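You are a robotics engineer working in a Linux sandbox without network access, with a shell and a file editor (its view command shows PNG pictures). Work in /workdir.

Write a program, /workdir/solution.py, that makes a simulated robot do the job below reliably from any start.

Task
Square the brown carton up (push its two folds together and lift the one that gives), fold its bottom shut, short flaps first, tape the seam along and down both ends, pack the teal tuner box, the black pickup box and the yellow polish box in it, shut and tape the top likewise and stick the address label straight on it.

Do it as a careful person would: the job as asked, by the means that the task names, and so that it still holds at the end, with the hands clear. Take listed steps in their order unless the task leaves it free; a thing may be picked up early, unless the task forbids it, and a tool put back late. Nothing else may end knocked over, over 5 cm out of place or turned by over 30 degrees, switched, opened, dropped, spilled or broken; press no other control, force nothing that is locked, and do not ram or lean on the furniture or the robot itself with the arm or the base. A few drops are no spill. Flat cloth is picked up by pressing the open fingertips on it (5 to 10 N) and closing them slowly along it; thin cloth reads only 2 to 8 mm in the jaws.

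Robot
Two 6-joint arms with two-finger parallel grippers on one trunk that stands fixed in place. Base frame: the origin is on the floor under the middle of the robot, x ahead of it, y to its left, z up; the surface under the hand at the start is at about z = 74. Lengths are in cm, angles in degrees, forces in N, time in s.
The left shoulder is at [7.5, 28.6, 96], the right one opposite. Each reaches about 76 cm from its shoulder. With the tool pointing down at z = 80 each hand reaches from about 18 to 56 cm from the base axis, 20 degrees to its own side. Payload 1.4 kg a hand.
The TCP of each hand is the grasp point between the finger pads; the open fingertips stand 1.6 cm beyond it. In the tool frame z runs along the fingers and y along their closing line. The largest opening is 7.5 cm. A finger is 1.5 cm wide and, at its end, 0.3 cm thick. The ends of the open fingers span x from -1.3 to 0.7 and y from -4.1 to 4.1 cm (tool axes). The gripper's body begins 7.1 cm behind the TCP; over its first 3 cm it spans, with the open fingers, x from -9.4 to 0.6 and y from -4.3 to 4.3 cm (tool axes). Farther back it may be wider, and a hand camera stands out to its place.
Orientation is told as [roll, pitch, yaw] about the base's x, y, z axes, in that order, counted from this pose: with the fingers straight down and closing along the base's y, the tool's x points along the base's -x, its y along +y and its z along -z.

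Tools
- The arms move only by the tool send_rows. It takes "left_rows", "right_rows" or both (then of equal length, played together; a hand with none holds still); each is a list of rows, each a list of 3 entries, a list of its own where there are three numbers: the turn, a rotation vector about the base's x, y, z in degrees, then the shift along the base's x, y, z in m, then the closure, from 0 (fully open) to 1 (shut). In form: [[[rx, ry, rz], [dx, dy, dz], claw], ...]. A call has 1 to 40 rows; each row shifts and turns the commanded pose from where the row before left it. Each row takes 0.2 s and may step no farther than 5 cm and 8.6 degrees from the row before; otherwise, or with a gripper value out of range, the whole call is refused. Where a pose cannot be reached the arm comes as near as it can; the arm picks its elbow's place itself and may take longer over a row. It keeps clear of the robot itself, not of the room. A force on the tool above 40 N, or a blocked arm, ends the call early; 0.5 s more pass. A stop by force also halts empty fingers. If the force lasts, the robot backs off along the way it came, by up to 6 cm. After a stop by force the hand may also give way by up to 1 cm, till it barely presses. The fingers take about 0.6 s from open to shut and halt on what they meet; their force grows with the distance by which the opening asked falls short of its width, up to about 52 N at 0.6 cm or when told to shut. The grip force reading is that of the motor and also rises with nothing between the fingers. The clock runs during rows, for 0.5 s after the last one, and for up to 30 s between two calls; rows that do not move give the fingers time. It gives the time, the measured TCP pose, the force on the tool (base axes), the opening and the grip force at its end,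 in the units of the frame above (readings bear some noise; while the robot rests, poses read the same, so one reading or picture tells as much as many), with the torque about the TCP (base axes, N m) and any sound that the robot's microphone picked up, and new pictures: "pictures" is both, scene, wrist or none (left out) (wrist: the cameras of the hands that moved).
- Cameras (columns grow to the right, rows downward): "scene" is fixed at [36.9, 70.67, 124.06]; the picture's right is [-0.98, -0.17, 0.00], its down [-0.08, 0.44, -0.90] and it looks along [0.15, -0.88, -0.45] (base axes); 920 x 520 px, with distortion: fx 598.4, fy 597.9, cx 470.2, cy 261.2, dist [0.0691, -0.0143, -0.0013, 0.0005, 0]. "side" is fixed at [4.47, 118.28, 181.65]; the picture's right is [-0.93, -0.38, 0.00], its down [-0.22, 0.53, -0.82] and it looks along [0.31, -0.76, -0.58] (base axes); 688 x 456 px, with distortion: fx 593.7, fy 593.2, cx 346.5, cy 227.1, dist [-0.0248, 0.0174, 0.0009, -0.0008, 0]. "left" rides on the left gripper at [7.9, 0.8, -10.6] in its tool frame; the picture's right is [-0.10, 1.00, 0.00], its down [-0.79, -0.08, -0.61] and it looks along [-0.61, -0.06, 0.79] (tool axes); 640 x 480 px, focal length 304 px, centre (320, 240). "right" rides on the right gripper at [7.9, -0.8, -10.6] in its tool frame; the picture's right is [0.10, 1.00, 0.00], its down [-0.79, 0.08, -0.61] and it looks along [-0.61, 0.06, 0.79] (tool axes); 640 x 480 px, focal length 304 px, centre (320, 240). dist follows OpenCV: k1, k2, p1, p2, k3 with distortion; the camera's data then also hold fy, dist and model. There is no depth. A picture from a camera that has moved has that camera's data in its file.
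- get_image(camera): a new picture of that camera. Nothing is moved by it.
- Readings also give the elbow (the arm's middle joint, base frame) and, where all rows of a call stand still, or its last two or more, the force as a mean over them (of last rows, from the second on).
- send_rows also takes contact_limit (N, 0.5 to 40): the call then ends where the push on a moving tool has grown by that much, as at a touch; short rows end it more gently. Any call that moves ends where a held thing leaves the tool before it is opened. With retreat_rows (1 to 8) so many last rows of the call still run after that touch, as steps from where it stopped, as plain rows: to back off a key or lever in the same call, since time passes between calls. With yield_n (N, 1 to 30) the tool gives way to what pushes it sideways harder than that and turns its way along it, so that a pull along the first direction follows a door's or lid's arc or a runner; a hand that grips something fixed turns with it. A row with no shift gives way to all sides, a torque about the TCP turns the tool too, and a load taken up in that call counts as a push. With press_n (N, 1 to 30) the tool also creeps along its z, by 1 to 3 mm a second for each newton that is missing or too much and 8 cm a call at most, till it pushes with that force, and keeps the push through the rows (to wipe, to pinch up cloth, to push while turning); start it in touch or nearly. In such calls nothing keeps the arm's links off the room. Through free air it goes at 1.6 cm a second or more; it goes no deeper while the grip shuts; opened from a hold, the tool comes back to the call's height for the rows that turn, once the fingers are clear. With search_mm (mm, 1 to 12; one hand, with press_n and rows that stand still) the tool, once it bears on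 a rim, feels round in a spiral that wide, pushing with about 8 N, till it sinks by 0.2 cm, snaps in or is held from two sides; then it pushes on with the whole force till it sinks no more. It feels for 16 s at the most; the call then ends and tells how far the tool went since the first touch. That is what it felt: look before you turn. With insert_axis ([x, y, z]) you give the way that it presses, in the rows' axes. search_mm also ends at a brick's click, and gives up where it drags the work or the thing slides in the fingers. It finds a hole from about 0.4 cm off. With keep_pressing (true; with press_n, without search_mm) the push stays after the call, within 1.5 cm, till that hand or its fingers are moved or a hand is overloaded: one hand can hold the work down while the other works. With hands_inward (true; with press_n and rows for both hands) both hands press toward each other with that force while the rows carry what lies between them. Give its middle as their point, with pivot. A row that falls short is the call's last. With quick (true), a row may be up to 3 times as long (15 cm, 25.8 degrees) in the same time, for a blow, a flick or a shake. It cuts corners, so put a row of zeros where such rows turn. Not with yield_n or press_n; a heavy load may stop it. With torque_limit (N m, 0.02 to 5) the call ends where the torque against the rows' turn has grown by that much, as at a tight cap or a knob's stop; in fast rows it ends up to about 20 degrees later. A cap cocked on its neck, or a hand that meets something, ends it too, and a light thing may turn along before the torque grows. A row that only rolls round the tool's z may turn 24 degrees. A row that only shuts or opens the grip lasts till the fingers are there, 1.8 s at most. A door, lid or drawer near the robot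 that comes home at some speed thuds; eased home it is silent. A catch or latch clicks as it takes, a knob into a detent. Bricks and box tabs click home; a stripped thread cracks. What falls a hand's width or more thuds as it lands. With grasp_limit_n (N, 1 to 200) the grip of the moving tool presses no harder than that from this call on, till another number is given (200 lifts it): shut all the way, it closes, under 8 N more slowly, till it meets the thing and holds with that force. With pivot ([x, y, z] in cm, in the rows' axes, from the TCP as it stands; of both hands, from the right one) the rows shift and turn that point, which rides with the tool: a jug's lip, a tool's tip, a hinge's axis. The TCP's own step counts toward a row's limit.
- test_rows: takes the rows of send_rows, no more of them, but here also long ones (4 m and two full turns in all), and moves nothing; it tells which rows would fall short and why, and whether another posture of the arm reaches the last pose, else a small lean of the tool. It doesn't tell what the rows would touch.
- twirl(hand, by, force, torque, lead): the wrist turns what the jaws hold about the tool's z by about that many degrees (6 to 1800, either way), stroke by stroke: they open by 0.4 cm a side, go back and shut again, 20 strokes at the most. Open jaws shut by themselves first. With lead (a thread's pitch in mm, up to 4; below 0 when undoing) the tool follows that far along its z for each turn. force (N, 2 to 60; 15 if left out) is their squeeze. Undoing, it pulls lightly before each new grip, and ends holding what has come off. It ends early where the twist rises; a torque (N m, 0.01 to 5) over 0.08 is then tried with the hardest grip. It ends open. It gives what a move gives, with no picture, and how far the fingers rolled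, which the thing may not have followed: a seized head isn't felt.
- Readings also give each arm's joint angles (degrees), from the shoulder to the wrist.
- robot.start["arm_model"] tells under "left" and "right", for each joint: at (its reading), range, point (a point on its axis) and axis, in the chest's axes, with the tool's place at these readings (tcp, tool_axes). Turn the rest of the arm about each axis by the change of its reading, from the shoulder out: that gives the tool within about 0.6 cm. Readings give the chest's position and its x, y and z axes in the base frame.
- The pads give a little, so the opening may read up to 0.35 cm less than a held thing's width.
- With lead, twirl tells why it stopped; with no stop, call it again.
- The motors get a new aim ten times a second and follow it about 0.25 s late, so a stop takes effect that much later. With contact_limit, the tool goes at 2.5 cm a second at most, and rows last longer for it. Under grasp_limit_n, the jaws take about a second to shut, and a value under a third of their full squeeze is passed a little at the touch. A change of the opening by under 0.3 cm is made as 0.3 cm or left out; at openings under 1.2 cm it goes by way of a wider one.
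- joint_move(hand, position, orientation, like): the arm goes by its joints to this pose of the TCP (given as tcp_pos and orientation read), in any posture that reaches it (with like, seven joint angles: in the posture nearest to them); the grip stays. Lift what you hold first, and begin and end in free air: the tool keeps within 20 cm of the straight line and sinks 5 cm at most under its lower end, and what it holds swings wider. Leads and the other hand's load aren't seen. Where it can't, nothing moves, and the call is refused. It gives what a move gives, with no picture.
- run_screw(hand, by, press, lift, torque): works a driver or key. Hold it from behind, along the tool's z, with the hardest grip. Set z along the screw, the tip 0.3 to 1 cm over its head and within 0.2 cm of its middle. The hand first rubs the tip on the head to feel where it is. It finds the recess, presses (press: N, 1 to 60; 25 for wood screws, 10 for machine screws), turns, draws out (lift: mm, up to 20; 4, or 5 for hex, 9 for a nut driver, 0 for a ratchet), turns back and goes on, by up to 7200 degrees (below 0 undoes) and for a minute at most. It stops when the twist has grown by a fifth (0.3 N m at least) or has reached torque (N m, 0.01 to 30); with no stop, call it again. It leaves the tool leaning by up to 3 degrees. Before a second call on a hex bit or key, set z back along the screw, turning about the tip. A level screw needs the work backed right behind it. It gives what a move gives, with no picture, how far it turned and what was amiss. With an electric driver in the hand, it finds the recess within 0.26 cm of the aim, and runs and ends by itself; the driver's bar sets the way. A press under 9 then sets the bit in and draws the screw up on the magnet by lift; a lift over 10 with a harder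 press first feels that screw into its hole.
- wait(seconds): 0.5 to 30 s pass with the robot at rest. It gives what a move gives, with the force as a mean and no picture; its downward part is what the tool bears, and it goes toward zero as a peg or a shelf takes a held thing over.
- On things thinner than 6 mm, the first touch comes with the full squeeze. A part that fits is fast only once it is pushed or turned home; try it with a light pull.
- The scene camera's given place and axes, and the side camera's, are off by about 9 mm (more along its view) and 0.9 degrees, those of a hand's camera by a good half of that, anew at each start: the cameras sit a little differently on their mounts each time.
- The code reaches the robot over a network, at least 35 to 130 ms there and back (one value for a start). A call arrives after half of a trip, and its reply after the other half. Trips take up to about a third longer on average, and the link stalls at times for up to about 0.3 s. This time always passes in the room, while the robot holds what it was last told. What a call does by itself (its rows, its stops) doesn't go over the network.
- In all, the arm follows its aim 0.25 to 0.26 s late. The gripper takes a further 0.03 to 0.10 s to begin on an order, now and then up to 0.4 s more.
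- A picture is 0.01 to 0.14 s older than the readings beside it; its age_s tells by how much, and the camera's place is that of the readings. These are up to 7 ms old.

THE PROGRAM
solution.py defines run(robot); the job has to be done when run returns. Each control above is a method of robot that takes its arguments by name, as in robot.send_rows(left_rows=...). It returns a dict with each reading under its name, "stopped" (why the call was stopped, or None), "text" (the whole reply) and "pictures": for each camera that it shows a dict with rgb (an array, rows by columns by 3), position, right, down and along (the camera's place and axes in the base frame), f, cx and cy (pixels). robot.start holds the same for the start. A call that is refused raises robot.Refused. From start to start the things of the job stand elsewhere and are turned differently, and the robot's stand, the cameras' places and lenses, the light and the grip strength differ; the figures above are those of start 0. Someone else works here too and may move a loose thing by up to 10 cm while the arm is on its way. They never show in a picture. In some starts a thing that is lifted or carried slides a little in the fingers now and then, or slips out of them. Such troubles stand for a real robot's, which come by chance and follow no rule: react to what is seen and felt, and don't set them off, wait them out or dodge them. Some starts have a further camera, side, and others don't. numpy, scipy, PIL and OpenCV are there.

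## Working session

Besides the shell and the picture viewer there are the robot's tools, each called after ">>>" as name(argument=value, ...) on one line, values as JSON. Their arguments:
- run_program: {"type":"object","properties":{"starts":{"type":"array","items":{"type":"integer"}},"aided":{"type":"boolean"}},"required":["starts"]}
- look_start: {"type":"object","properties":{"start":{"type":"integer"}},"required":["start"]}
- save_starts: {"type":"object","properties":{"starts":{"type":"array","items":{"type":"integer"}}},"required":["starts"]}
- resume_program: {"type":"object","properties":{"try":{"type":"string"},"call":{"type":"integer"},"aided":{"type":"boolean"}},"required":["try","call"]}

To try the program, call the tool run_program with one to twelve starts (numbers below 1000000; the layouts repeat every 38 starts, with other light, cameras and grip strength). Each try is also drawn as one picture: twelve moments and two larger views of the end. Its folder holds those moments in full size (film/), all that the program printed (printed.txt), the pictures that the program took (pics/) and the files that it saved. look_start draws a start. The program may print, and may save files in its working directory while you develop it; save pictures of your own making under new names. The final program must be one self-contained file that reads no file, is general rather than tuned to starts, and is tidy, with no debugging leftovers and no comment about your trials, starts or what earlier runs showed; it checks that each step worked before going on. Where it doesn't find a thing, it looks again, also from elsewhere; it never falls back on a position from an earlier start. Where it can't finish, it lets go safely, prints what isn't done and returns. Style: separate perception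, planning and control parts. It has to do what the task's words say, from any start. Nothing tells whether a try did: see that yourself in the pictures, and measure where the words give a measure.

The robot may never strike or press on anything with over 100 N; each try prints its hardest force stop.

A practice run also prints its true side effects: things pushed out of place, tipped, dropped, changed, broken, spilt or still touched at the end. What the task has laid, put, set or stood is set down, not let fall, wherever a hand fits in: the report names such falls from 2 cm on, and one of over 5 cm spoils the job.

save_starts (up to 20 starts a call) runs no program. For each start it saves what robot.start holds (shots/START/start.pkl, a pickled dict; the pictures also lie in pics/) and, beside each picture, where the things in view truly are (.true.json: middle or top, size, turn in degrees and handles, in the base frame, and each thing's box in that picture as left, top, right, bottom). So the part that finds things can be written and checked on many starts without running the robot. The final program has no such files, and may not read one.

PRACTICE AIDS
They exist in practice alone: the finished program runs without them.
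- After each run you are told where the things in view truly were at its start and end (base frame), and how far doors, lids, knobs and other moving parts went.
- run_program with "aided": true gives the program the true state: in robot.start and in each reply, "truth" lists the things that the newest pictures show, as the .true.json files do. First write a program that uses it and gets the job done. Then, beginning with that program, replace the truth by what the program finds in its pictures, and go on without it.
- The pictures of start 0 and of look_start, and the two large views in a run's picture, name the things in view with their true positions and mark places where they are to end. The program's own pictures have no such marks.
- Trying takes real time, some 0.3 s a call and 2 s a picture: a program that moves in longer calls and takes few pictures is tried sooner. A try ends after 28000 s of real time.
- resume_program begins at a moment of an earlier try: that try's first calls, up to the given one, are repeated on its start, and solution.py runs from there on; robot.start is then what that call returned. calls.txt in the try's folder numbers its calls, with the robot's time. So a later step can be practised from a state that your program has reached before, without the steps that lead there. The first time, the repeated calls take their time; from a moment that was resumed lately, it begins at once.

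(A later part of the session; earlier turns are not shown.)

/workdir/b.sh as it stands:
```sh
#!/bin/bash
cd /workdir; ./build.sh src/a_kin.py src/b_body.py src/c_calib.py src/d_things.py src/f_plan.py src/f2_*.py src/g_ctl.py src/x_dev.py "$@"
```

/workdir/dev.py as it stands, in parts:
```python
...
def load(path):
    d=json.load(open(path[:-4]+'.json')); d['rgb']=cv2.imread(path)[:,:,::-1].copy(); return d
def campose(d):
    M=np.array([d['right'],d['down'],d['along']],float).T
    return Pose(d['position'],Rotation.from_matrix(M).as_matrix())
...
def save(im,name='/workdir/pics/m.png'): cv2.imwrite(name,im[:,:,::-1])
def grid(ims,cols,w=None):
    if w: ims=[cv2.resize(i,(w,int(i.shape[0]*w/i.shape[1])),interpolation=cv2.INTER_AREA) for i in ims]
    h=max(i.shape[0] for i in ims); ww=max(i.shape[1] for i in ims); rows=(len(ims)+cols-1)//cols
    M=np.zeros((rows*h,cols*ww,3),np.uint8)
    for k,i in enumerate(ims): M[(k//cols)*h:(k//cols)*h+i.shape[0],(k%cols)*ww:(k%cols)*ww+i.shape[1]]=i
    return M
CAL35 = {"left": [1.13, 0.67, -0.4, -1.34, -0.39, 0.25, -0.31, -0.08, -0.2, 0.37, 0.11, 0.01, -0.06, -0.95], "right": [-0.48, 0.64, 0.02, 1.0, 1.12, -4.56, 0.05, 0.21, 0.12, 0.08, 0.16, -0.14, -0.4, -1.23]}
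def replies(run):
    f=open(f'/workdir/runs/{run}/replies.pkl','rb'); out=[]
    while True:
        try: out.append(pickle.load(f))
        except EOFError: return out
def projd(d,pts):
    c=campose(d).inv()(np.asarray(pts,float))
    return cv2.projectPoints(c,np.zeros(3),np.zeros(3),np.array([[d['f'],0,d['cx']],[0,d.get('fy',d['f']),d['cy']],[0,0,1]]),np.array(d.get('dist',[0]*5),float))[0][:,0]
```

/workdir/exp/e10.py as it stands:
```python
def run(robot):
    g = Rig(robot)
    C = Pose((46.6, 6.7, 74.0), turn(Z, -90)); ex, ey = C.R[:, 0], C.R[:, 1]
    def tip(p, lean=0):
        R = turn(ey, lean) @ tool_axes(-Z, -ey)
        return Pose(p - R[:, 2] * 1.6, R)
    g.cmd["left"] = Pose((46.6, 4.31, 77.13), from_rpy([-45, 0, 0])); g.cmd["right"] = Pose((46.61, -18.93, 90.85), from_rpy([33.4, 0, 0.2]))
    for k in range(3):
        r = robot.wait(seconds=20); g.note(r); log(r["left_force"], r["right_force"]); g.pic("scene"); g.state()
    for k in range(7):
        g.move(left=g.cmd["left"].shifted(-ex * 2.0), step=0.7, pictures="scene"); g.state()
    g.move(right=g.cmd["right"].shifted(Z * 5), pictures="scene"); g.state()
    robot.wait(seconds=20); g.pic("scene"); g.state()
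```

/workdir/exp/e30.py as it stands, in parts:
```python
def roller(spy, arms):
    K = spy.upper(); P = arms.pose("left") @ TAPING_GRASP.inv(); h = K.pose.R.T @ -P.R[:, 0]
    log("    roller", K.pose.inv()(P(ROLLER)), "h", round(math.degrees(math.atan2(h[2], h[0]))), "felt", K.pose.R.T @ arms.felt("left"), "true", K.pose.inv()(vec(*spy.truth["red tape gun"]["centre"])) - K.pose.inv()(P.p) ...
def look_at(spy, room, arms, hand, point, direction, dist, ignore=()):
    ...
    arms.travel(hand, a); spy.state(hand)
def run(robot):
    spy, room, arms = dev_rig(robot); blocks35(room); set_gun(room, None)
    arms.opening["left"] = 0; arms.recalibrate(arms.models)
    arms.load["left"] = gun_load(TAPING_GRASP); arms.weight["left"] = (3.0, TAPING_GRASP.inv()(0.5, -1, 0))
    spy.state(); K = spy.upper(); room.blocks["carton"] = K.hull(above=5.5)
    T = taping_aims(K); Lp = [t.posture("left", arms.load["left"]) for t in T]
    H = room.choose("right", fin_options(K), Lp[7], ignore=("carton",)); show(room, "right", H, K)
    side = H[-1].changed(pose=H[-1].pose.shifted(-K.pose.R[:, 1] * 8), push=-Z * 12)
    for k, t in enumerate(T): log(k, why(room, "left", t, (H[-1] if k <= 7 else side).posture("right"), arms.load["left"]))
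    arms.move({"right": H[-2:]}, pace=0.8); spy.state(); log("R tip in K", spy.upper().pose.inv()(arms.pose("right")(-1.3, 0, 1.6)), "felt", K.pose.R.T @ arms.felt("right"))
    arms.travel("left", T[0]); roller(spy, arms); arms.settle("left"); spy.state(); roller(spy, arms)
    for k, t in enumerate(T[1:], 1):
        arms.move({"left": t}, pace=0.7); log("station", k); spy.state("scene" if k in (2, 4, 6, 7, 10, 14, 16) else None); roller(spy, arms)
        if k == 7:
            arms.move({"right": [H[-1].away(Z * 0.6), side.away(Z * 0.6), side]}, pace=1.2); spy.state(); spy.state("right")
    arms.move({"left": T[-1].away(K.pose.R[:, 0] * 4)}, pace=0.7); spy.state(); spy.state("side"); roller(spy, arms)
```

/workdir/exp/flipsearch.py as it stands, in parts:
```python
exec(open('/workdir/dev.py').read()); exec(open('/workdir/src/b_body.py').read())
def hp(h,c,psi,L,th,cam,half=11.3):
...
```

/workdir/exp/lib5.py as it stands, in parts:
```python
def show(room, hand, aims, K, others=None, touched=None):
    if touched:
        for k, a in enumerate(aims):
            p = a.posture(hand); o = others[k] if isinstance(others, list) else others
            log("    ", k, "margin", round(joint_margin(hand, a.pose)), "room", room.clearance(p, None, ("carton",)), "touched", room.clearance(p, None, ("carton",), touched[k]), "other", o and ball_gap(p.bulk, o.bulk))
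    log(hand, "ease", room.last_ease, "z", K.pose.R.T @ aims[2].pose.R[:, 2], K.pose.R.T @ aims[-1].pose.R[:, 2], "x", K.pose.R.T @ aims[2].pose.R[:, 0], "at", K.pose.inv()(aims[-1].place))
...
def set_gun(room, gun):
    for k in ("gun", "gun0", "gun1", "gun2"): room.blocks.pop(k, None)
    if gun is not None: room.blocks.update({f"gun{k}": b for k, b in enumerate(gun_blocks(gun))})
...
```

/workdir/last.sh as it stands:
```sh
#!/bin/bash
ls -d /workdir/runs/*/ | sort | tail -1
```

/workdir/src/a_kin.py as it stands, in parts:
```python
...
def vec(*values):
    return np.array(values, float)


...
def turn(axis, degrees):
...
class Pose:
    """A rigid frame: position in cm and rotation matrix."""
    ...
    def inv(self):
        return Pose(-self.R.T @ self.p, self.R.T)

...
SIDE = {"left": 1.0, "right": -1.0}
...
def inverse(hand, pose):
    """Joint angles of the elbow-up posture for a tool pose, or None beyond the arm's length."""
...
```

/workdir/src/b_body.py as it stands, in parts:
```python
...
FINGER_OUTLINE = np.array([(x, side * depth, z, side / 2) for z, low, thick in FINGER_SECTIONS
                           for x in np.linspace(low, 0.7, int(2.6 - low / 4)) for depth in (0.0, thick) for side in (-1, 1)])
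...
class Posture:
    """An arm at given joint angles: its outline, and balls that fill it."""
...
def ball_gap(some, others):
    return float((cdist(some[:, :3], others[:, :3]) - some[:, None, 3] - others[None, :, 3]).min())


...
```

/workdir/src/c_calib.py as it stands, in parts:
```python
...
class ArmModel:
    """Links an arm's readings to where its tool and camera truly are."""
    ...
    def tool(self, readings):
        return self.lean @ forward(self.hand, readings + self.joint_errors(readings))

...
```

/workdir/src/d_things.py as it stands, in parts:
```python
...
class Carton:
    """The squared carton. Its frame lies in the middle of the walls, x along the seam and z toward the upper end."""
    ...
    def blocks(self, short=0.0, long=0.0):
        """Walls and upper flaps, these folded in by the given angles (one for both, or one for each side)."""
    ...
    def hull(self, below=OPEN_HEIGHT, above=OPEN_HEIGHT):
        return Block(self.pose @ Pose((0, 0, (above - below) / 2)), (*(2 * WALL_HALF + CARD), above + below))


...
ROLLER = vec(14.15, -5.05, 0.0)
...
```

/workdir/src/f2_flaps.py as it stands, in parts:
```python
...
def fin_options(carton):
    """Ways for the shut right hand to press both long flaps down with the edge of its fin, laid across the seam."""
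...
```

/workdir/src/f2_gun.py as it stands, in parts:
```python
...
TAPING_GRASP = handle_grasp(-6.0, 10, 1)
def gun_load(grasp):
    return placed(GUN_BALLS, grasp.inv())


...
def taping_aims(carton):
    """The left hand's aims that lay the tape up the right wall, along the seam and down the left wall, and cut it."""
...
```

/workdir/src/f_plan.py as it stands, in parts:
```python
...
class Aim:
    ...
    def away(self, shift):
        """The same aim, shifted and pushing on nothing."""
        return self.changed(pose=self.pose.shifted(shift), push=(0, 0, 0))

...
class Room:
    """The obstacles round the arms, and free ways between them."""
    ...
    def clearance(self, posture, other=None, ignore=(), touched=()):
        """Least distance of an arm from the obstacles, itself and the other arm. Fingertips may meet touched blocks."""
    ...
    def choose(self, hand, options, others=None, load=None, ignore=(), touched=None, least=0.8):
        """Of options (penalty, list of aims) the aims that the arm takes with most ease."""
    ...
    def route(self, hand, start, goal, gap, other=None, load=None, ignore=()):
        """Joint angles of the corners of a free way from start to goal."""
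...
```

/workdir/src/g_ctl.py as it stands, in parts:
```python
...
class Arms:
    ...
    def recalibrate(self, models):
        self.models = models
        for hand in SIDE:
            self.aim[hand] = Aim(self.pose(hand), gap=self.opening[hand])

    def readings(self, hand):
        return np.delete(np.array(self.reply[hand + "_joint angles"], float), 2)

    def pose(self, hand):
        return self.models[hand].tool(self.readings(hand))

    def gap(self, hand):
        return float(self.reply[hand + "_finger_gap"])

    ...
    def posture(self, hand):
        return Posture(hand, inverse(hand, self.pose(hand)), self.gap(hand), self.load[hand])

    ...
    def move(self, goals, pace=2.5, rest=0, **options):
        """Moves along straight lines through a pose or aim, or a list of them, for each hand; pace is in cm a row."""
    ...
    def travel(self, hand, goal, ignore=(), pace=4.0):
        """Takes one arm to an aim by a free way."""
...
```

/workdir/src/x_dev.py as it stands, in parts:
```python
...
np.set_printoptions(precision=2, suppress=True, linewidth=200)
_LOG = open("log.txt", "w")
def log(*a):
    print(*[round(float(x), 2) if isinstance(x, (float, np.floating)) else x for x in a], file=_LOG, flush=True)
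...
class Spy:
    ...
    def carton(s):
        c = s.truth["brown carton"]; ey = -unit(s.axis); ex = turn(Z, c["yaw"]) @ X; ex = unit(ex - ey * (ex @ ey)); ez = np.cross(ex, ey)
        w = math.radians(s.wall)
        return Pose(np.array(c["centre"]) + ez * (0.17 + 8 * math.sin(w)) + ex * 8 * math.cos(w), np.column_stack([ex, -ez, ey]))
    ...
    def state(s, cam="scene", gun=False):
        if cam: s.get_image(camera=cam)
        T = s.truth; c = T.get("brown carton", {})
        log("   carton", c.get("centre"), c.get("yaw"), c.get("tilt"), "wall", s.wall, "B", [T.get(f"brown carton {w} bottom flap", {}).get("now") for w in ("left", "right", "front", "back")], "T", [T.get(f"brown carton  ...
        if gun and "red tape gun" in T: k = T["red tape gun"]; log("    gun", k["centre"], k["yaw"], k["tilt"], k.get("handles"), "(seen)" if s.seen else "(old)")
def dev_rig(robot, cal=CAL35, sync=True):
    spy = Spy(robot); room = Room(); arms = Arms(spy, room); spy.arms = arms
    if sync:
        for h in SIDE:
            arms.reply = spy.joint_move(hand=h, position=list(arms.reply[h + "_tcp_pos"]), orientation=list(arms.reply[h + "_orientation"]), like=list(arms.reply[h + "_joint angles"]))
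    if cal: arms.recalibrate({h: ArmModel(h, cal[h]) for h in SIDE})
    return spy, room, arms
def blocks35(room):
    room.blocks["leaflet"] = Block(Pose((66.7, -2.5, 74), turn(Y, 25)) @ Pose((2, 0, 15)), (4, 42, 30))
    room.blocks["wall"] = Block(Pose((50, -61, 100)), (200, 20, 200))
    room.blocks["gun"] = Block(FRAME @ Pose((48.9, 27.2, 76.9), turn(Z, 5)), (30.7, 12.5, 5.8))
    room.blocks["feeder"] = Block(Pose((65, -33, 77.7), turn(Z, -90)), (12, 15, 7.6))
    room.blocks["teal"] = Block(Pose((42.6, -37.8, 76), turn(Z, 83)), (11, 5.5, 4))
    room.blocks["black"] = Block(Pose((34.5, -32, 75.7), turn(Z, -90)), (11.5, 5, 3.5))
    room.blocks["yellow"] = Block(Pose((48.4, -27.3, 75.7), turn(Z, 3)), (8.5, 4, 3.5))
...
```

View /tmp/m.png

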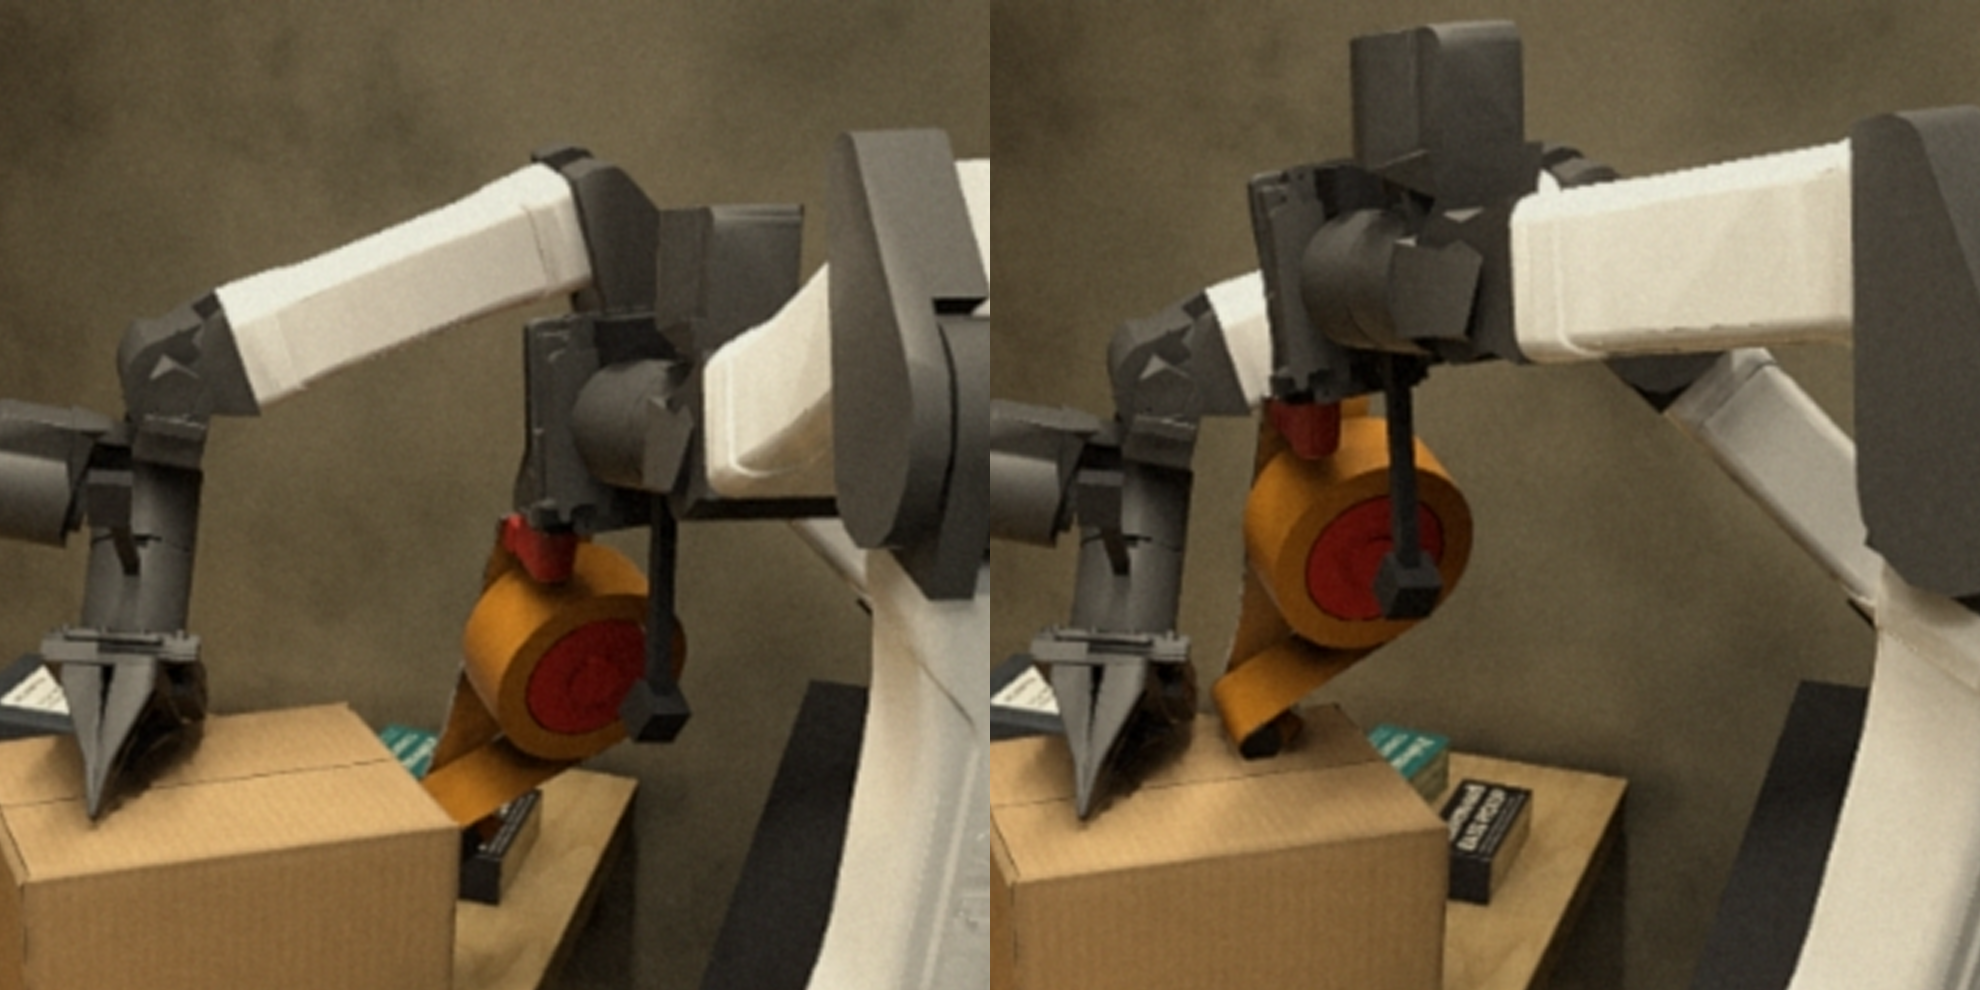

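```bash
cd /workdir && cat > /tmp/p10.py <<'E'
exec(open('/workdir/dev.py').read())
M={h:ArmModel(h,CAL35[h]) for h in SIDE}
for run in ('054_start35','055_start35','056_start35'):
  for n,r,t in replies(run):
    if (run[2]=='4' and n<45) or (run[2]!='4' and n>13): continue
    P=M['left'].tool(np.delete(np.array(r['left_joint angles']),2)); G=P@TAPING_GRASP.inv(); k=t['red tape gun']
    print(run[:3],n,np.delete(np.array(r['left_joint angles']),2),np.delete(np.array(r['right_joint angles']),2),'RF',r['right_force'],'gun in model',G.inv()(vec(*k['centre'])),k.get('tilt'), [l for l in r['text'].split('\n') if 'leant' in l])
E
python3 /tmp/p10.py; grep -n "leant" runs/056*/calls.txt runs/056*/printed.txt | head; sed -n 150,160p runs/056*/calls.txt | cut -c1-200
```

```text
054 45 [ 37.3  24.  134.8  21.5 100.2 -95.3] [25.9 42.4 71.  51.1 48.3 93. ] RF [-1.9, -1.0, 26.0] gun in model [-0.08  0.1  -0.06] 0 []
054 47 [ 37.3  21.1 134.3  25.   98.1 -95.4] [25.9 42.4 71.  51.1 48.3 93. ] RF [-3.6, -1.9, 25.6] gun in model [-0.13  0.19 -0.1 ] 2 []
054 49 [ 37.2  15.6 132.4  32.4  98.  -95.5] [25.9 42.4 71.  51.1 48.3 93. ] RF [-3.7, -0.9, 25.1] gun in model [-0.12  0.19 -0.16] 2 []
054 51 [ 37.2  10.7 129.8  40.   98.  -95.5] [25.9 42.4 71.  51.1 48.3 93. ] RF [-2.8, -2.2, 25.9] gun in model [-0.15  0.17 -0.19] 2 []
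055 4 [ 37.2  10.7 130.   40.   95.6 -95.5] [ 26.9  45.7  65.6  56.8  51.8 114. ] RF [-2.1, -0.4, 27.1] gun in model [-0.19  0.27 -0.11] 5 []
055 6 [ 36.7 -27.4 119.4   3.3 118.8 -35.4] [ 26.9  45.6  65.9  56.5  51.8 113.9] RF [-2.2, 0.0, 26.2] gun in model [-0.13  0.1  -0.1 ] 95 []
055 7 [ 65.9  -4.2 124.  -18.1 103.3   4.5] [ 26.6  45.6  65.9  56.4  51.5 113.4] RF [-1.6, -3.1, 26.5] gun in model [-0.03  0.11 -1.46] 104 ['the right forearm leant on something, up to 11 N']
055 8 [ 65.9  -4.  124.  -17.9 104.    5.1] [ 26.6  45.6  65.9  56.4  51.5 113.4] RF [-3.2, -1.1, 26.6] gun in model [ 0.06  0.1  -1.44] 104 []
055 9 [ 65.9  -4.  123.8 -17.9 103.8   5.1] [ 26.7  45.6  65.9  56.4  51.5 113.4] RF [-2.6, -2.9, 26.7] gun in model [ 0.02  0.08 -1.45] 104 []
055 10 [ 65.8  -4.  123.7 -18.4 103.8   5.1] [ 26.6  45.5  66.   56.2  51.6 113.4] RF [-1.0, -1.4, 26.3] gun in model [ 0.11  0.09 -1.42] 105 []
055 13 [ 61.5  -5.1 125.  -18.9  99.4   4.1] [ 26.6  45.5  66.   56.2  51.6 113.4] RF [-1.9, -1.7, 26.2] gun in model [ 0.2   0.06 -1.51] 105 []
056 4 [ 37.2  10.8 129.9  40.1  95.7 -95.5] [ 26.9  45.7  65.8  56.7  51.8 114. ] RF [-2.1, 0.0, 27.0] gun in model [-0.22  0.13 -0.13] 5 []
056 6 [ 66.1  -4.4 124.2 -18.3 103.9   4.3] [ 26.6  45.7  65.8  56.5  51.5 113.4] RF [-2.5, -2.4, 26.3] gun in model [ 0.15  0.12 -1.43] 104 ['the right forearm leant on something, up to 11 N']
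056 7 [ 65.8  -4.1 124.  -18.  103.7   5. ] [ 26.6  45.7  65.8  56.5  51.5 113.4] RF [-2.9, -3.1, 26.5] gun in model [ 0.07  0.02 -1.48] 104 []
056 8 [ 65.7  -3.9 123.8 -18.2 103.5   5.3] [ 26.6  45.7  65.8  56.5  51.5 113.4] RF [-2.2, -1.9, 26.4] gun in model [ 0.08  0.15 -1.43] 104 []
056 9 [ 66.   -3.9 123.7 -18.2 104.    5.3] [ 26.6  45.7  65.8  56.5  51.5 113.4] RF [-2.6, -1.6, 28.1] gun in model [ 0.15 -0.03 -1.48] 104 []
056 11 [ 61.4  -4.9 125.  -18.8  99.2   4.2] [ 26.7  45.7  65.8  56.5  51.5 113.4] RF [-2.9, -2.2, 25.5] gun in model [ 0.1   0.06 -1.51] 104 []
056 12 [ 60.7  -5.2 125.1 -18.6  99.1   3.1] [ 26.7  45.7  65.8  56.5  51.6 113.4] RF [-3.1, -2.5, 26.3] gun in model [ 0.05  0.4  -1.48] 104 []
150 210.0 s get_image
151 210.0 s get_image
152 210.8 s joint_move
153 211.6 s joint_move
154 211.6 s get_image
155 214.7 s send_rows
156 214.7 s get_image
157 224.5 s send_rows
158 225.3 s send_rows
159 226.0 s send_rows
160 226.8 s send_rows
```

View /workdir/runs/056_start35/film.png

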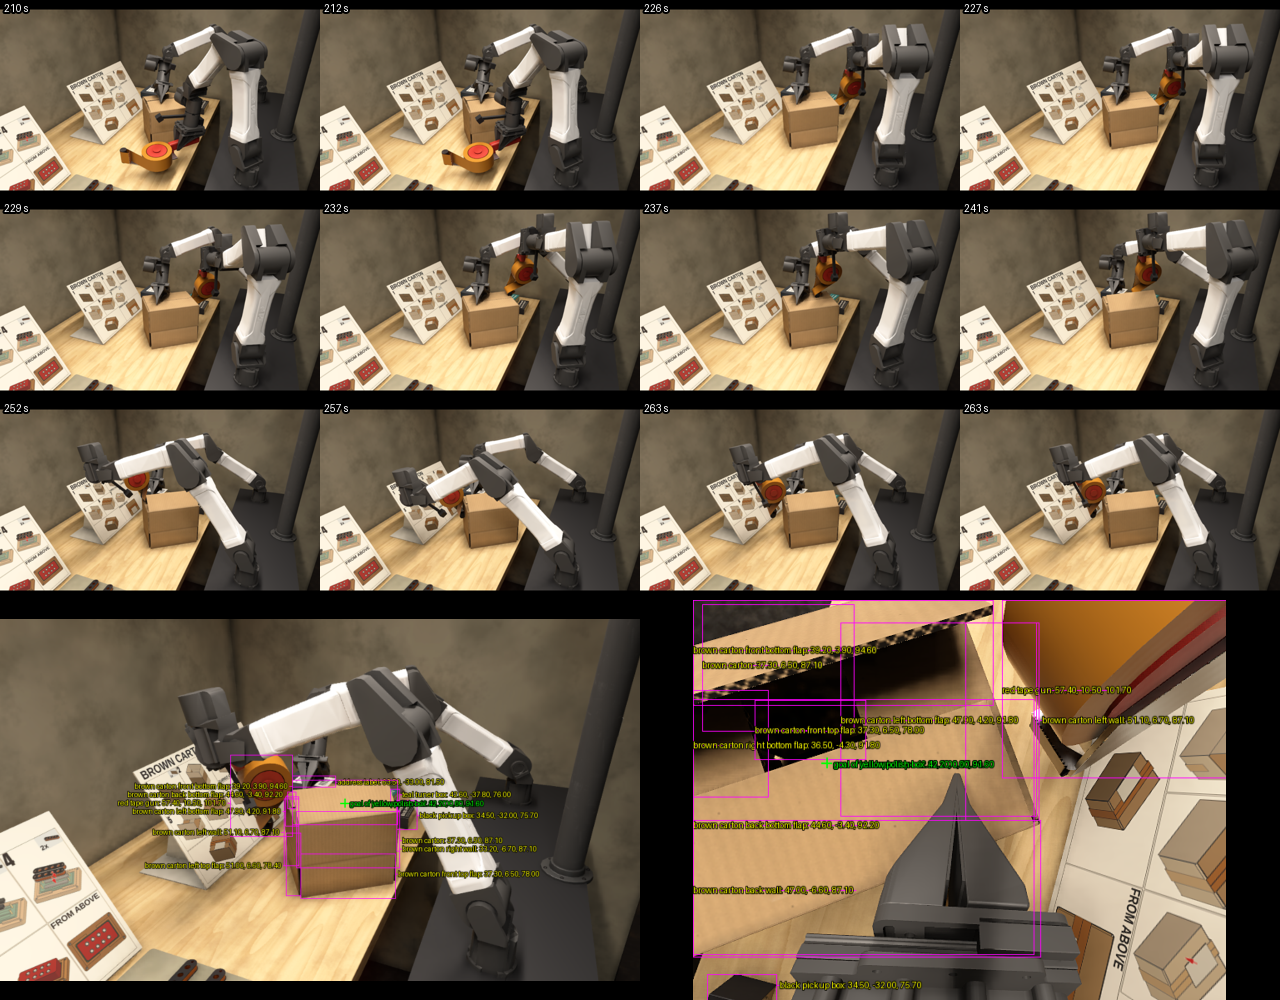

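```bash
cd /workdir && cat > /tmp/p10.py <<'E'
exec(open('/workdir/dev.py').read())
M={h:ArmModel(h,CAL35[h]) for h in SIDE}
RR={n:(r,t) for n,r,t in replies('056_start35')}
def upper(t,wall=90):
    c=t['brown carton']; ex=turn(Z,c['yaw']+180)@X; ey=np.cross(Z,ex)
    return Carton(Pose(np.array(c['centre'])-ey*8.17,turn(Z,c['yaw']+180)))
K0=upper(RR[1][1]) if 1 in RR else None
print(RR[4][1]['brown carton'])
K0=upper({'brown carton':dict(centre=[36.7,5.8,87.1],yaw=-143.1)}); K1=upper(RR[6][1]); print(K0.pose.p,K1.pose.p)
T=taping_aims(K0)
for n,k in ((6,0),(9,0),(11,1),(18,6),(20,7)):
    q=np.delete(np.array(RR[n][0]['left_joint angles']),2); print(n,q-M['left'].readings(T[k].pose), K0.pose.inv()((M['left'].tool(q)@TAPING_GRASP.inv())(ROLLER)))
E
python3 /tmp/p10.py; GAP=2.18 python3 mock.py runs/054_start35 >/dev/null; cat runs/056*/calls.txt | sed -n 157p; grep -c . runs/056*/printed.txt; ls runs/056*/film
```

```text
{'name': 'brown carton', 'centre': [37.2, 5.5, 87.1], 'size': [22.0, 10.1, 0.4], 'yaw': -143.1, 'tilt': 90, 'foot_top_z': [82.1, 92.2], 'moved': True}
[41.61 -0.73 87.1 ] [42.51 -1.53 87.1 ]
6 [ 0.21 -0.33  0.26  0.64  0.25 -0.74] [-15.2    0.43  -0.88]
9 [ 0.11  0.17 -0.24  0.74  0.35  0.26] [-15.56   0.26  -0.95]
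11 [-0.07  0.27 -0.09  0.35 -0.09  0.01] [-12.99   0.16  -1.  ]
18 [-0.09  0.2  -0.03  0.49  1.69 -2.2 ] [-7.44  0.31  6.3 ]
20 [ 0.05  0.65 -0.13  0.15  1.54 -2.24] [-4.06  0.04  6.03]
157 224.5 s send_rows
0
00_210s.png
01_212s.png
02_226s.png
03_227s.png
04_229s.png
05_232s.png
06_237s.png
07_241s.png
08_252s.png
09_257s.png
10_263s.png
11_263s.png
```

```bash
cd /workdir && cat > /tmp/p11.py <<'E'
exec(open('/workdir/dev.py').read()); exec(open('/workdir/src/x_dev.py').read().replace('open("log.txt", "w")','sys.stdout'))
M={h:ArmModel(h,CAL35[h]) for h in SIDE}
RR={n:(r,t) for n,r,t in replies('056_start35')}
def upper(t,wall=90):
    c=t['brown carton']; ex=turn(Z,c['yaw']+180)@X; ey=np.cross(Z,ex)
    return Carton(Pose(np.array(c['centre'])-ey*8.17,turn(Z,c['yaw']+180)))
K0=upper({'brown carton':dict(centre=[36.7,5.8,87.1],yaw=-143.1)}); T=taping_aims(K0)
room=Room(); blocks35(room); room.blocks.pop('gun'); room.blocks['carton']=K0.hull(above=5.5)
r=RR[4][0]; Q={h:inverse(h,M[h].tool(np.delete(np.array(r[h+'_joint angles']),2))) for h in SIDE}
Rr=Posture('right',Q['right'],0); ld=gun_load(TAPING_GRASP)
way=[Q['left']]+room.route('left',Q['left'],inverse('left',T[0].pose),2.2,Rr,ld); print(np.array(way))
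for a,b in zip(way,way[1:]):
    for s in np.linspace(0,1,9)[1:]:
        L=Posture('left',a+(b-a)*s,2.2,ld); D=cdist(L.bulk[:,:3],Rr.bulk[:,:3])-L.bulk[:,None,3]-Rr.bulk[None,:,3]
        i,j=divmod(D.argmin(),D.shape[1]); print(i-len(FINGER_OUTLINE),j-len(FINGER_OUTLINE),D[i,j].round(1),L.bulk[i],Rr.bulk[j], round(room.clearance(L),1))
E
python3 /tmp/p11.py
```

```text
[[ 38.39  10.93 129.7   38.8   95.7  -95.19]
 [ 22.39  -9.57 117.48  30.34  92.51 -47.5 ]
 [ 57.85 -50.   112.08  -1.8  122.25 -31.81]
 [ 73.88 -22.36 124.91  -2.38  92.19 -10.3 ]
 [ 67.5   -3.55 123.86 -20.01 103.83   4.52]]
45 3 7.8 [ 33.97   9.38 101.8    3.6 ] [ 45.75   4.41 106.7    2.3 ] 4.7
45 3 6.6 [ 34.93  10.19 104.21   3.6 ] [ 45.75   4.41 106.7    2.3 ] 3.8
45 3 6.2 [ 35.72  11.15 106.68   3.6 ] [ 45.75   4.41 106.7    2.3 ] 4.0
45 3 6.6 [ 36.3   12.22 109.19   3.6 ] [ 45.75   4.41 106.7    2.3 ] 2.8
45 3 7.8 [ 36.68  13.41 111.73   3.6 ] [ 45.75   4.41 106.7    2.3 ] 3.1
-13 3 6.8 [ 39.63  11.05 104.86   0.1 ] [ 45.75   4.41 106.7    2.3 ] 5.2
21 3 6.6 [ 40.38  12.24 101.9    1.7 ] [ 45.75   4.41 106.7    2.3 ] 7.7
21 3 5.9 [ 41.63  13.32 105.13   1.7 ] [ 45.75   4.41 106.7    2.3 ] 9.2
21 3 5.2 [ 40.89  11.45 110.19   1.7 ] [ 45.75   4.41 106.7    2.3 ] 9.9
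22 3 8.0 [ 39.66  11.9  113.84   1.7 ] [ 45.75   4.41 106.7    2.3 ] 10.0
11 3 9.4 [ 38.96  16.46 106.46   2.1 ] [ 45.75   4.41 106.7    2.3 ] 11.8
9 3 9.0 [ 38.43  15.4  108.9    2.1 ] [ 45.75   4.41 106.7    2.3 ] 14.4
9 3 10.1 [ 37.18  13.8  113.75   2.1 ] [ 45.75   4.41 106.7    2.3 ] 13.2
7 3 12.7 [ 36.76  14.45 117.21   2.1 ] [ 45.75   4.41 106.7    2.3 ] 12.9
7 3 16.6 [ 34.66  14.   121.79   2.1 ] [ 45.75   4.41 106.7    2.3 ] 11.9
28 3 19.8 [ 38.38  19.96 122.61   1.3 ] [ 45.75   4.41 106.7    2.3 ] 12.8
28 3 14.9 [ 38.52  14.89 120.16   1.3 ] [ 45.75   4.41 106.7    2.3 ] 10.5
26 3 10.2 [ 39.88  11.9  116.69   1.3 ] [ 45.75   4.41 106.7    2.3 ] 8.7
26 3 6.4 [ 38.89   7.26 113.38   1.3 ] [ 45.75   4.41 106.7    2.3 ] 7.4
26 3 5.5 [ 37.26   3.09 109.71   1.3 ] [ 45.75   4.41 106.7    2.3 ] 6.7
26 1 8.0 [ 35.04  -0.5  105.76   1.3 ] [46.82 -2.27 98.57  4.6 ] 6.1
11 5 8.1 [ 21.05  -6.67 111.43   2.1 ] [ 24.74 -20.64 114.39   4.5 ] 4.8
13 5 8.2 [ 20.12  -7.52 109.33   2.1 ] [ 24.74 -20.64 114.39   4.5 ] 3.4
-157 5 7.5 [ 20.1   -9.48 113.67   0.1 ] [ 24.74 -20.64 114.39   4.5 ] 3.0
-157 5 6.6 [ 21.27 -10.06 113.03   0.1 ] [ 24.74 -20.64 114.39   4.5 ] 3.0
-159 5 5.9 [ 22.22 -10.69 112.32   0.1 ] [ 24.74 -20.64 114.39   4.5 ] 3.0
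-158 5 5.1 [ 21.18 -12.18 111.37   0.1 ] [ 24.74 -20.64 114.39   4.5 ] 3.0
-158 5 4.4 [ 22.41 -12.72 110.7    0.1 ] [ 24.74 -20.64 114.39   4.5 ] 3.0
21 6 3.5 [ 23.43 -10.71 117.05   1.7 ] [ 26.98 -19.51 116.61   4.3 ] 3.0
21 6 2.8 [ 24.72 -11.04 116.27   1.7 ] [ 26.98 -19.51 116.61   4.3 ] 3.0
21 6 2.4 [ 26.01 -11.3  115.46   1.7 ] [ 26.98 -19.51 116.61   4.3 ] 3.0
21 6 2.3 [ 27.29 -11.48 114.62   1.7 ] [ 26.98 -19.51 116.61   4.3 ] 2.9
```

```bash
cd /workdir && python3 - <<'E'
s=open('exp/e30.py').read()
open('exp/lib5.py','a').write(s[:s.index('def run(robot)')])
open('exp/e30.py','w').write(s[s.index('def run(robot)'):])
E
cat > exp/e31.py <<'E'
def run(robot):
    spy, room, arms = dev_rig(robot); blocks35(room); set_gun(room, None)
    arms.opening["left"] = 0; arms.recalibrate(arms.models)
    arms.load["left"] = gun_load(TAPING_GRASP); arms.weight["left"] = (3.0, TAPING_GRASP.inv()(0.5, -1, 0))
    spy.state(); K = spy.upper(); room.blocks["carton"] = K.hull(above=5.5)
    T = taping_aims(K); Lp = [t.posture("left", arms.load["left"]) for t in T]
    H = room.choose("right", fin_options(K), Lp[7], ignore=("carton",)); show(room, "right", H, K)
    arms.move({"right": H[-2:]}, pace=0.8); spy.state()
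    ey = K.pose.R[:, 1]
    arms.travel("left", T[0].away(ey * 6), pace=3); spy.state(gun=True); roller(spy, arms)
    for d in (5, 4, 3, 2, 1, 0):
        arms.move({"left": T[0].away(ey * d)}, pace=0.5); spy.state(gun=True); roller(spy, arms); log("R", arms.readings("right"), "gap", ball_gap(arms.posture("left").bulk, arms.posture("right").bulk))
    spy.state("side"); spy.state("left")
E
./b.sh exp/lib5.py exp/e31.py && GAP=2.18 python3 mock.py runs/054_start35
```

```text
mock ok; robot time 17 cpu 0
```

>>> resume_program(try="runs/054_start35", call=151, aided=true)

```text
start 35: the program ran to its end; ended at 229 s after 21 calls; force stops 0; side effects: post carton front bottom is still touched; post gun is still touched; post carton back bottom is still touched; picture: runs/057_start35/film.png
truly, at the start (base frame, cm): brown carton middle [46.5, 5.5, 74.2], turned -90.0 degrees; teal tuner box middle [42.6, -37.8, 76.0], turned 83.0 degrees; brown carton inside top [42.0, 5.5, 82.3], turned -90.0 degrees; black pickup box middle [34.5, -32.0, 75.7], turned -90.0 degrees; yellow polish box middle [48.4, -27.3, 75.7], turned 3.0 degrees; address label middle [63.5, -33.0, 81.5], turned -90.0 degrees; brown carton front bottom flap middle [37.4, 5.5, 74.2], turned to 0.0 degrees (shut 90.0, open 0.0); brown carton left bottom flap middle [37.8, 8.5, 74.8], turned to 0.0 degrees (shut 90.0, open 0.0); brown carton back bottom flap middle [37.4, -10.5, 75.1], turned to 0.0 degrees (shut 90.0, open 0.0); brown carton left wall middle [46.5, 8.5, 74.8], turned to 2.0 degrees (shut 90.0, open 0.0); brown carton back wall middle [46.5, -10.5, 75.1], turned to 178.0 degrees (shut 90.0, open 0.0); brown carton back top flap middle [55.6, -10.5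, 75.1], turned to 0.0 degrees (shut 90.0, open 0.0); brown carton left top flap middle [55.2, 8.5, 74.8], turned to 0.0 degrees (shut 90.0, open 0.0); brown carton front top flap middle [55.6, 5.5, 74.2], turned to 0.0 degrees (shut 90.0, open 0.0); red tape gun middle [48.9, 27.2, 76.9], turned 5.0 degrees; label feeder middle [66.1, -33.0, 77.7], turned -90.0 degrees
truly, at the end (base frame, cm): brown carton middle [37.3, 6.0, 87.1], turned -142.0 degrees; teal tuner box middle [42.6, -37.8, 76.0], turned 83.0 degrees; brown carton inside top [42.4, -0.5, 91.5], turned -142.0 degrees; black pickup box middle [34.5, -32.0, 75.7], turned -90.0 degrees; yellow polish box middle [48.5, -28.6, 75.7], turned -1.0 degrees; address label middle [63.5, -33.0, 81.5], turned -90.0 degrees; brown carton left bottom flap middle [48.0, 3.8, 91.8], turned to 90.0 degrees (shut 90.0, open 0.0); brown carton front bottom flap middle [39.9, 2.7, 92.1], turned to 90.3 degrees (shut 90.0, open 0.0); red tape gun middle [25.7, -11.1, 99.0], turned 131.0 degrees; brown carton left wall middle [51.2, 6.3, 87.1], turned to 89.7 degrees (shut 90.0, open 0.0); brown carton back bottom flap middle [44.8, -3.8, 92.2], turned to 89.6 degrees (shut 90.0, open 0.0); brown carton right bottom flap middle [36.7, -4.9, 91.8], turned to 90.0 degrees (shut 90.0, open 0.0); brown carton back wall middle [47.3, -7.0, 87.1], turned to 90.3 degrees (shut 90.0, open 0.0); brown carton left top flap middle [51.1, 6.3, 78.3], turned to 1.1 degrees (shut 90.0, open 0.0); brown carton front top flap middle [37.1, 6.3, 78.0], turned to -5.3 degrees (shut 90.0, open 0.0); brown carton right wall middle [33.5, -7.4, 87.1], turned to 89.7 degrees (shut 90.0, open 0.0)
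truly, parts that move: brown carton front bottom flap turns from 90 (shut) to 0 (open) degrees: 0 at the start, 0 to 90.3 on the way, 90.3 at the end; brown carton left bottom flap turns from 90 (shut) to 0 (open) degrees: 0 at the start, 0 to 90 on the way, 90 at the end; brown carton back bottom flap turns from 90 (shut) to 0 (open) degrees: 0 at the start, 0 to 89.6 on the way, 89.6 at the end; brown carton left wall turns from 90 (shut) to 0 (open) degrees: 2 at the start, 2 to 90 on the way, 89.7 at the end; brown carton back wall turns from 90 (shut) to 0 (open) degrees: 178 at the start, 90 to 178 on the way, 90.3 at the end; brown carton back top flap turns from 90 (shut) to 0 (open) degrees: 0 at the start, 0 to 0 on the way, 0 at the end; brown carton left top flap turns from 90 (shut) to 0 (open) degrees: 0 at the start, 0 to 1.1 on the way, 1.1 at the end; brown carton front top flap turns from 90 (shut) to 0 (open) degrees: 0 at the start, -5.3 to 1.4 on the way, -5.3 at the end
```

```bash
cd /workdir && grep -v "^   carton" $(./last.sh)log.txt | sed 's/  */ /g' | cut -c1-150
```

```text
right ease 1.43 z [ 0.29 0.62 -0.73] [ 0.29 0.62 -0.73] x [0.31 0.66 0.68] at [7. 2.6 5.27]
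#4 t215 r tip [45.38 5.06 91.62] [ -1. 37. -80.] F [-1. -0. 27.] gap 0.0 
#6 t223 l tip [ 24.62 -8.35 105.83] [ -5. -78. -48.] F [ 0. 1. -2.] gap 2.18 
 gun [21.8, -7.7, 100.0] 143.9 89 [[23.4, -6.7, 109.3]] (seen)
 roller [-15.29 7.54 -1.43] h 89 felt [-0.43 -0.25 2.09] true [-0.06 -0.08 0.1 ]
#8 t224 l tip [ 25.14 -9. 105.77] [ -5. -78. -48.] F [-1. 3. -5.] gap 2.18 
 gun [22.2, -8.3, 99.9] 140.9 88 [[23.9, -7.4, 109.2]] (seen)
 roller [-15.29 6.83 -1.47] h 89 felt [ 0.05 -3.68 -1.57] true [-0.12 0.01 0.04]
R [ 26.8 45.6 66. 56.2 51.8 114.1] gap 6.78
#10 t225 l tip [ 25.77 -9.76 105.78] [ -6. -78. -47.] F [-1. 2. -6.] gap 2.18 
 gun [22.8, -9.0, 99.8] 142.9 88 [[24.6, -8.1, 109.2]] (seen)
 roller [-15.29 5.87 -1.47] h 89 felt [ 0.1 -3.76 -1.55] true [-0.09 0.06 -0.08]
R [ 26.8 45.6 66. 56.2 51.8 114.1] gap 5.93
#12 t226 l tip [ 26.4 -10.62 105.78] [ -6. -78. -47.] F [-2. 2. -4.] gap 2.18 
 gun [23.5, -9.9, 99.8] 146.9 88 [[25.1, -9.0, 109.2]] (seen)
 roller [-15.42 4.88 -1.48] h 89 felt [ 0.12 -3.49 -1.33] true [-0.05 -0.02 -0.08]
R [ 26.8 45.6 66. 56.2 51.8 114.1] gap 5.01
#14 t227 l tip [ 27.09 -11.33 105.83] [ -7. -78. -46.] F [-2. 3. -6.] gap 2.18 
 gun [24.1, -10.6, 99.9] 149.9 88 [[25.8, -9.7, 109.2]] (seen)
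 roller [-15.35 3.91 -1.42] h 89 felt [ 0.17 -4.05 -1.97] true [-0.09 0.05 -0.04]
R [ 26.8 45.6 66. 56.2 51.8 114.1] gap 4.24
#16 t228 l tip [ 27.66 -11.88 105.27] [ -4. -77. -49.] F [-3. 5. -7.] gap 2.18 
 ['the right forearm leant on something, up to 5 N']
 gun [24.7, -11.0, 99.3] 134.9 88 [[26.4, -10.2, 108.7]] (seen)
 roller [-15. 3.46 -1.92] h 89 felt [-0.85 0.99 5.95] true [-0.03 0.08 -0.09]
R [ 26.7 45.7 66. 56.2 51.8 113.9] gap 3.75
#18 t229 l tip [ 28.31 -12.54 105.02] [ -3. -77. -50.] F [-3. 5. -8.] gap 2.18 
 ['the right forearm leant on something, up to 6 N']
 gun [25.5, -11.6, 99.0] 129.9 87 [[27.2, -11.0, 108.4]] (seen)
 roller [-14.79 2.8 -2.12] h 89 felt [-0.8 -0.96 4.26] true [ 0.11 -0.04 -0.16]
R [ 26.7 45.7 66. 56.2 51.8 113.9] gap 3.11
```

```bash
cd /workdir && cat > /tmp/p8.py <<'E'
exec(open('/workdir/dev.py').read())
M={h:ArmModel(h,CAL35[h]) for h in SIDE}
def ov(path,r,s=3):
    d=load(path); im=cv2.resize(d['rgb'],None,fx=s,fy=s,interpolation=cv2.INTER_CUBIC); P=campose(d); raw=im.copy()
    for h in SIDE:
        q=np.delete(np.array(r[h+'_joint angles']),2); p=Posture(h,inverse(h,M[h].tool(q)),r[h+'_finger_gap'],gun_load(TAPING_GRASP) if h=='left' else None)
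        for b in p.bulk[len(FINGER_OUTLINE):]:
            uv=projd(d,b[None,:3])[0]*s; z=P.inv()(b[:3])[2]
            cv2.circle(im,tuple(uv.astype(int)),int(s*d['f']*b[3]/z),(0,255,0) if h=='left' else (255,0,0),1,cv2.LINE_AA)
    return raw,im
r=replies('057_start35')[-1][1]
a,b=ov(glob.glob('/workdir/runs/057_start35/pics/*side.png')[0],r)
save(grid([x[0:900,700:1700] for x in (a,b)],2),'/tmp/m.png')
E
python3 /tmp/p8.py
```

```text
(no output)
```

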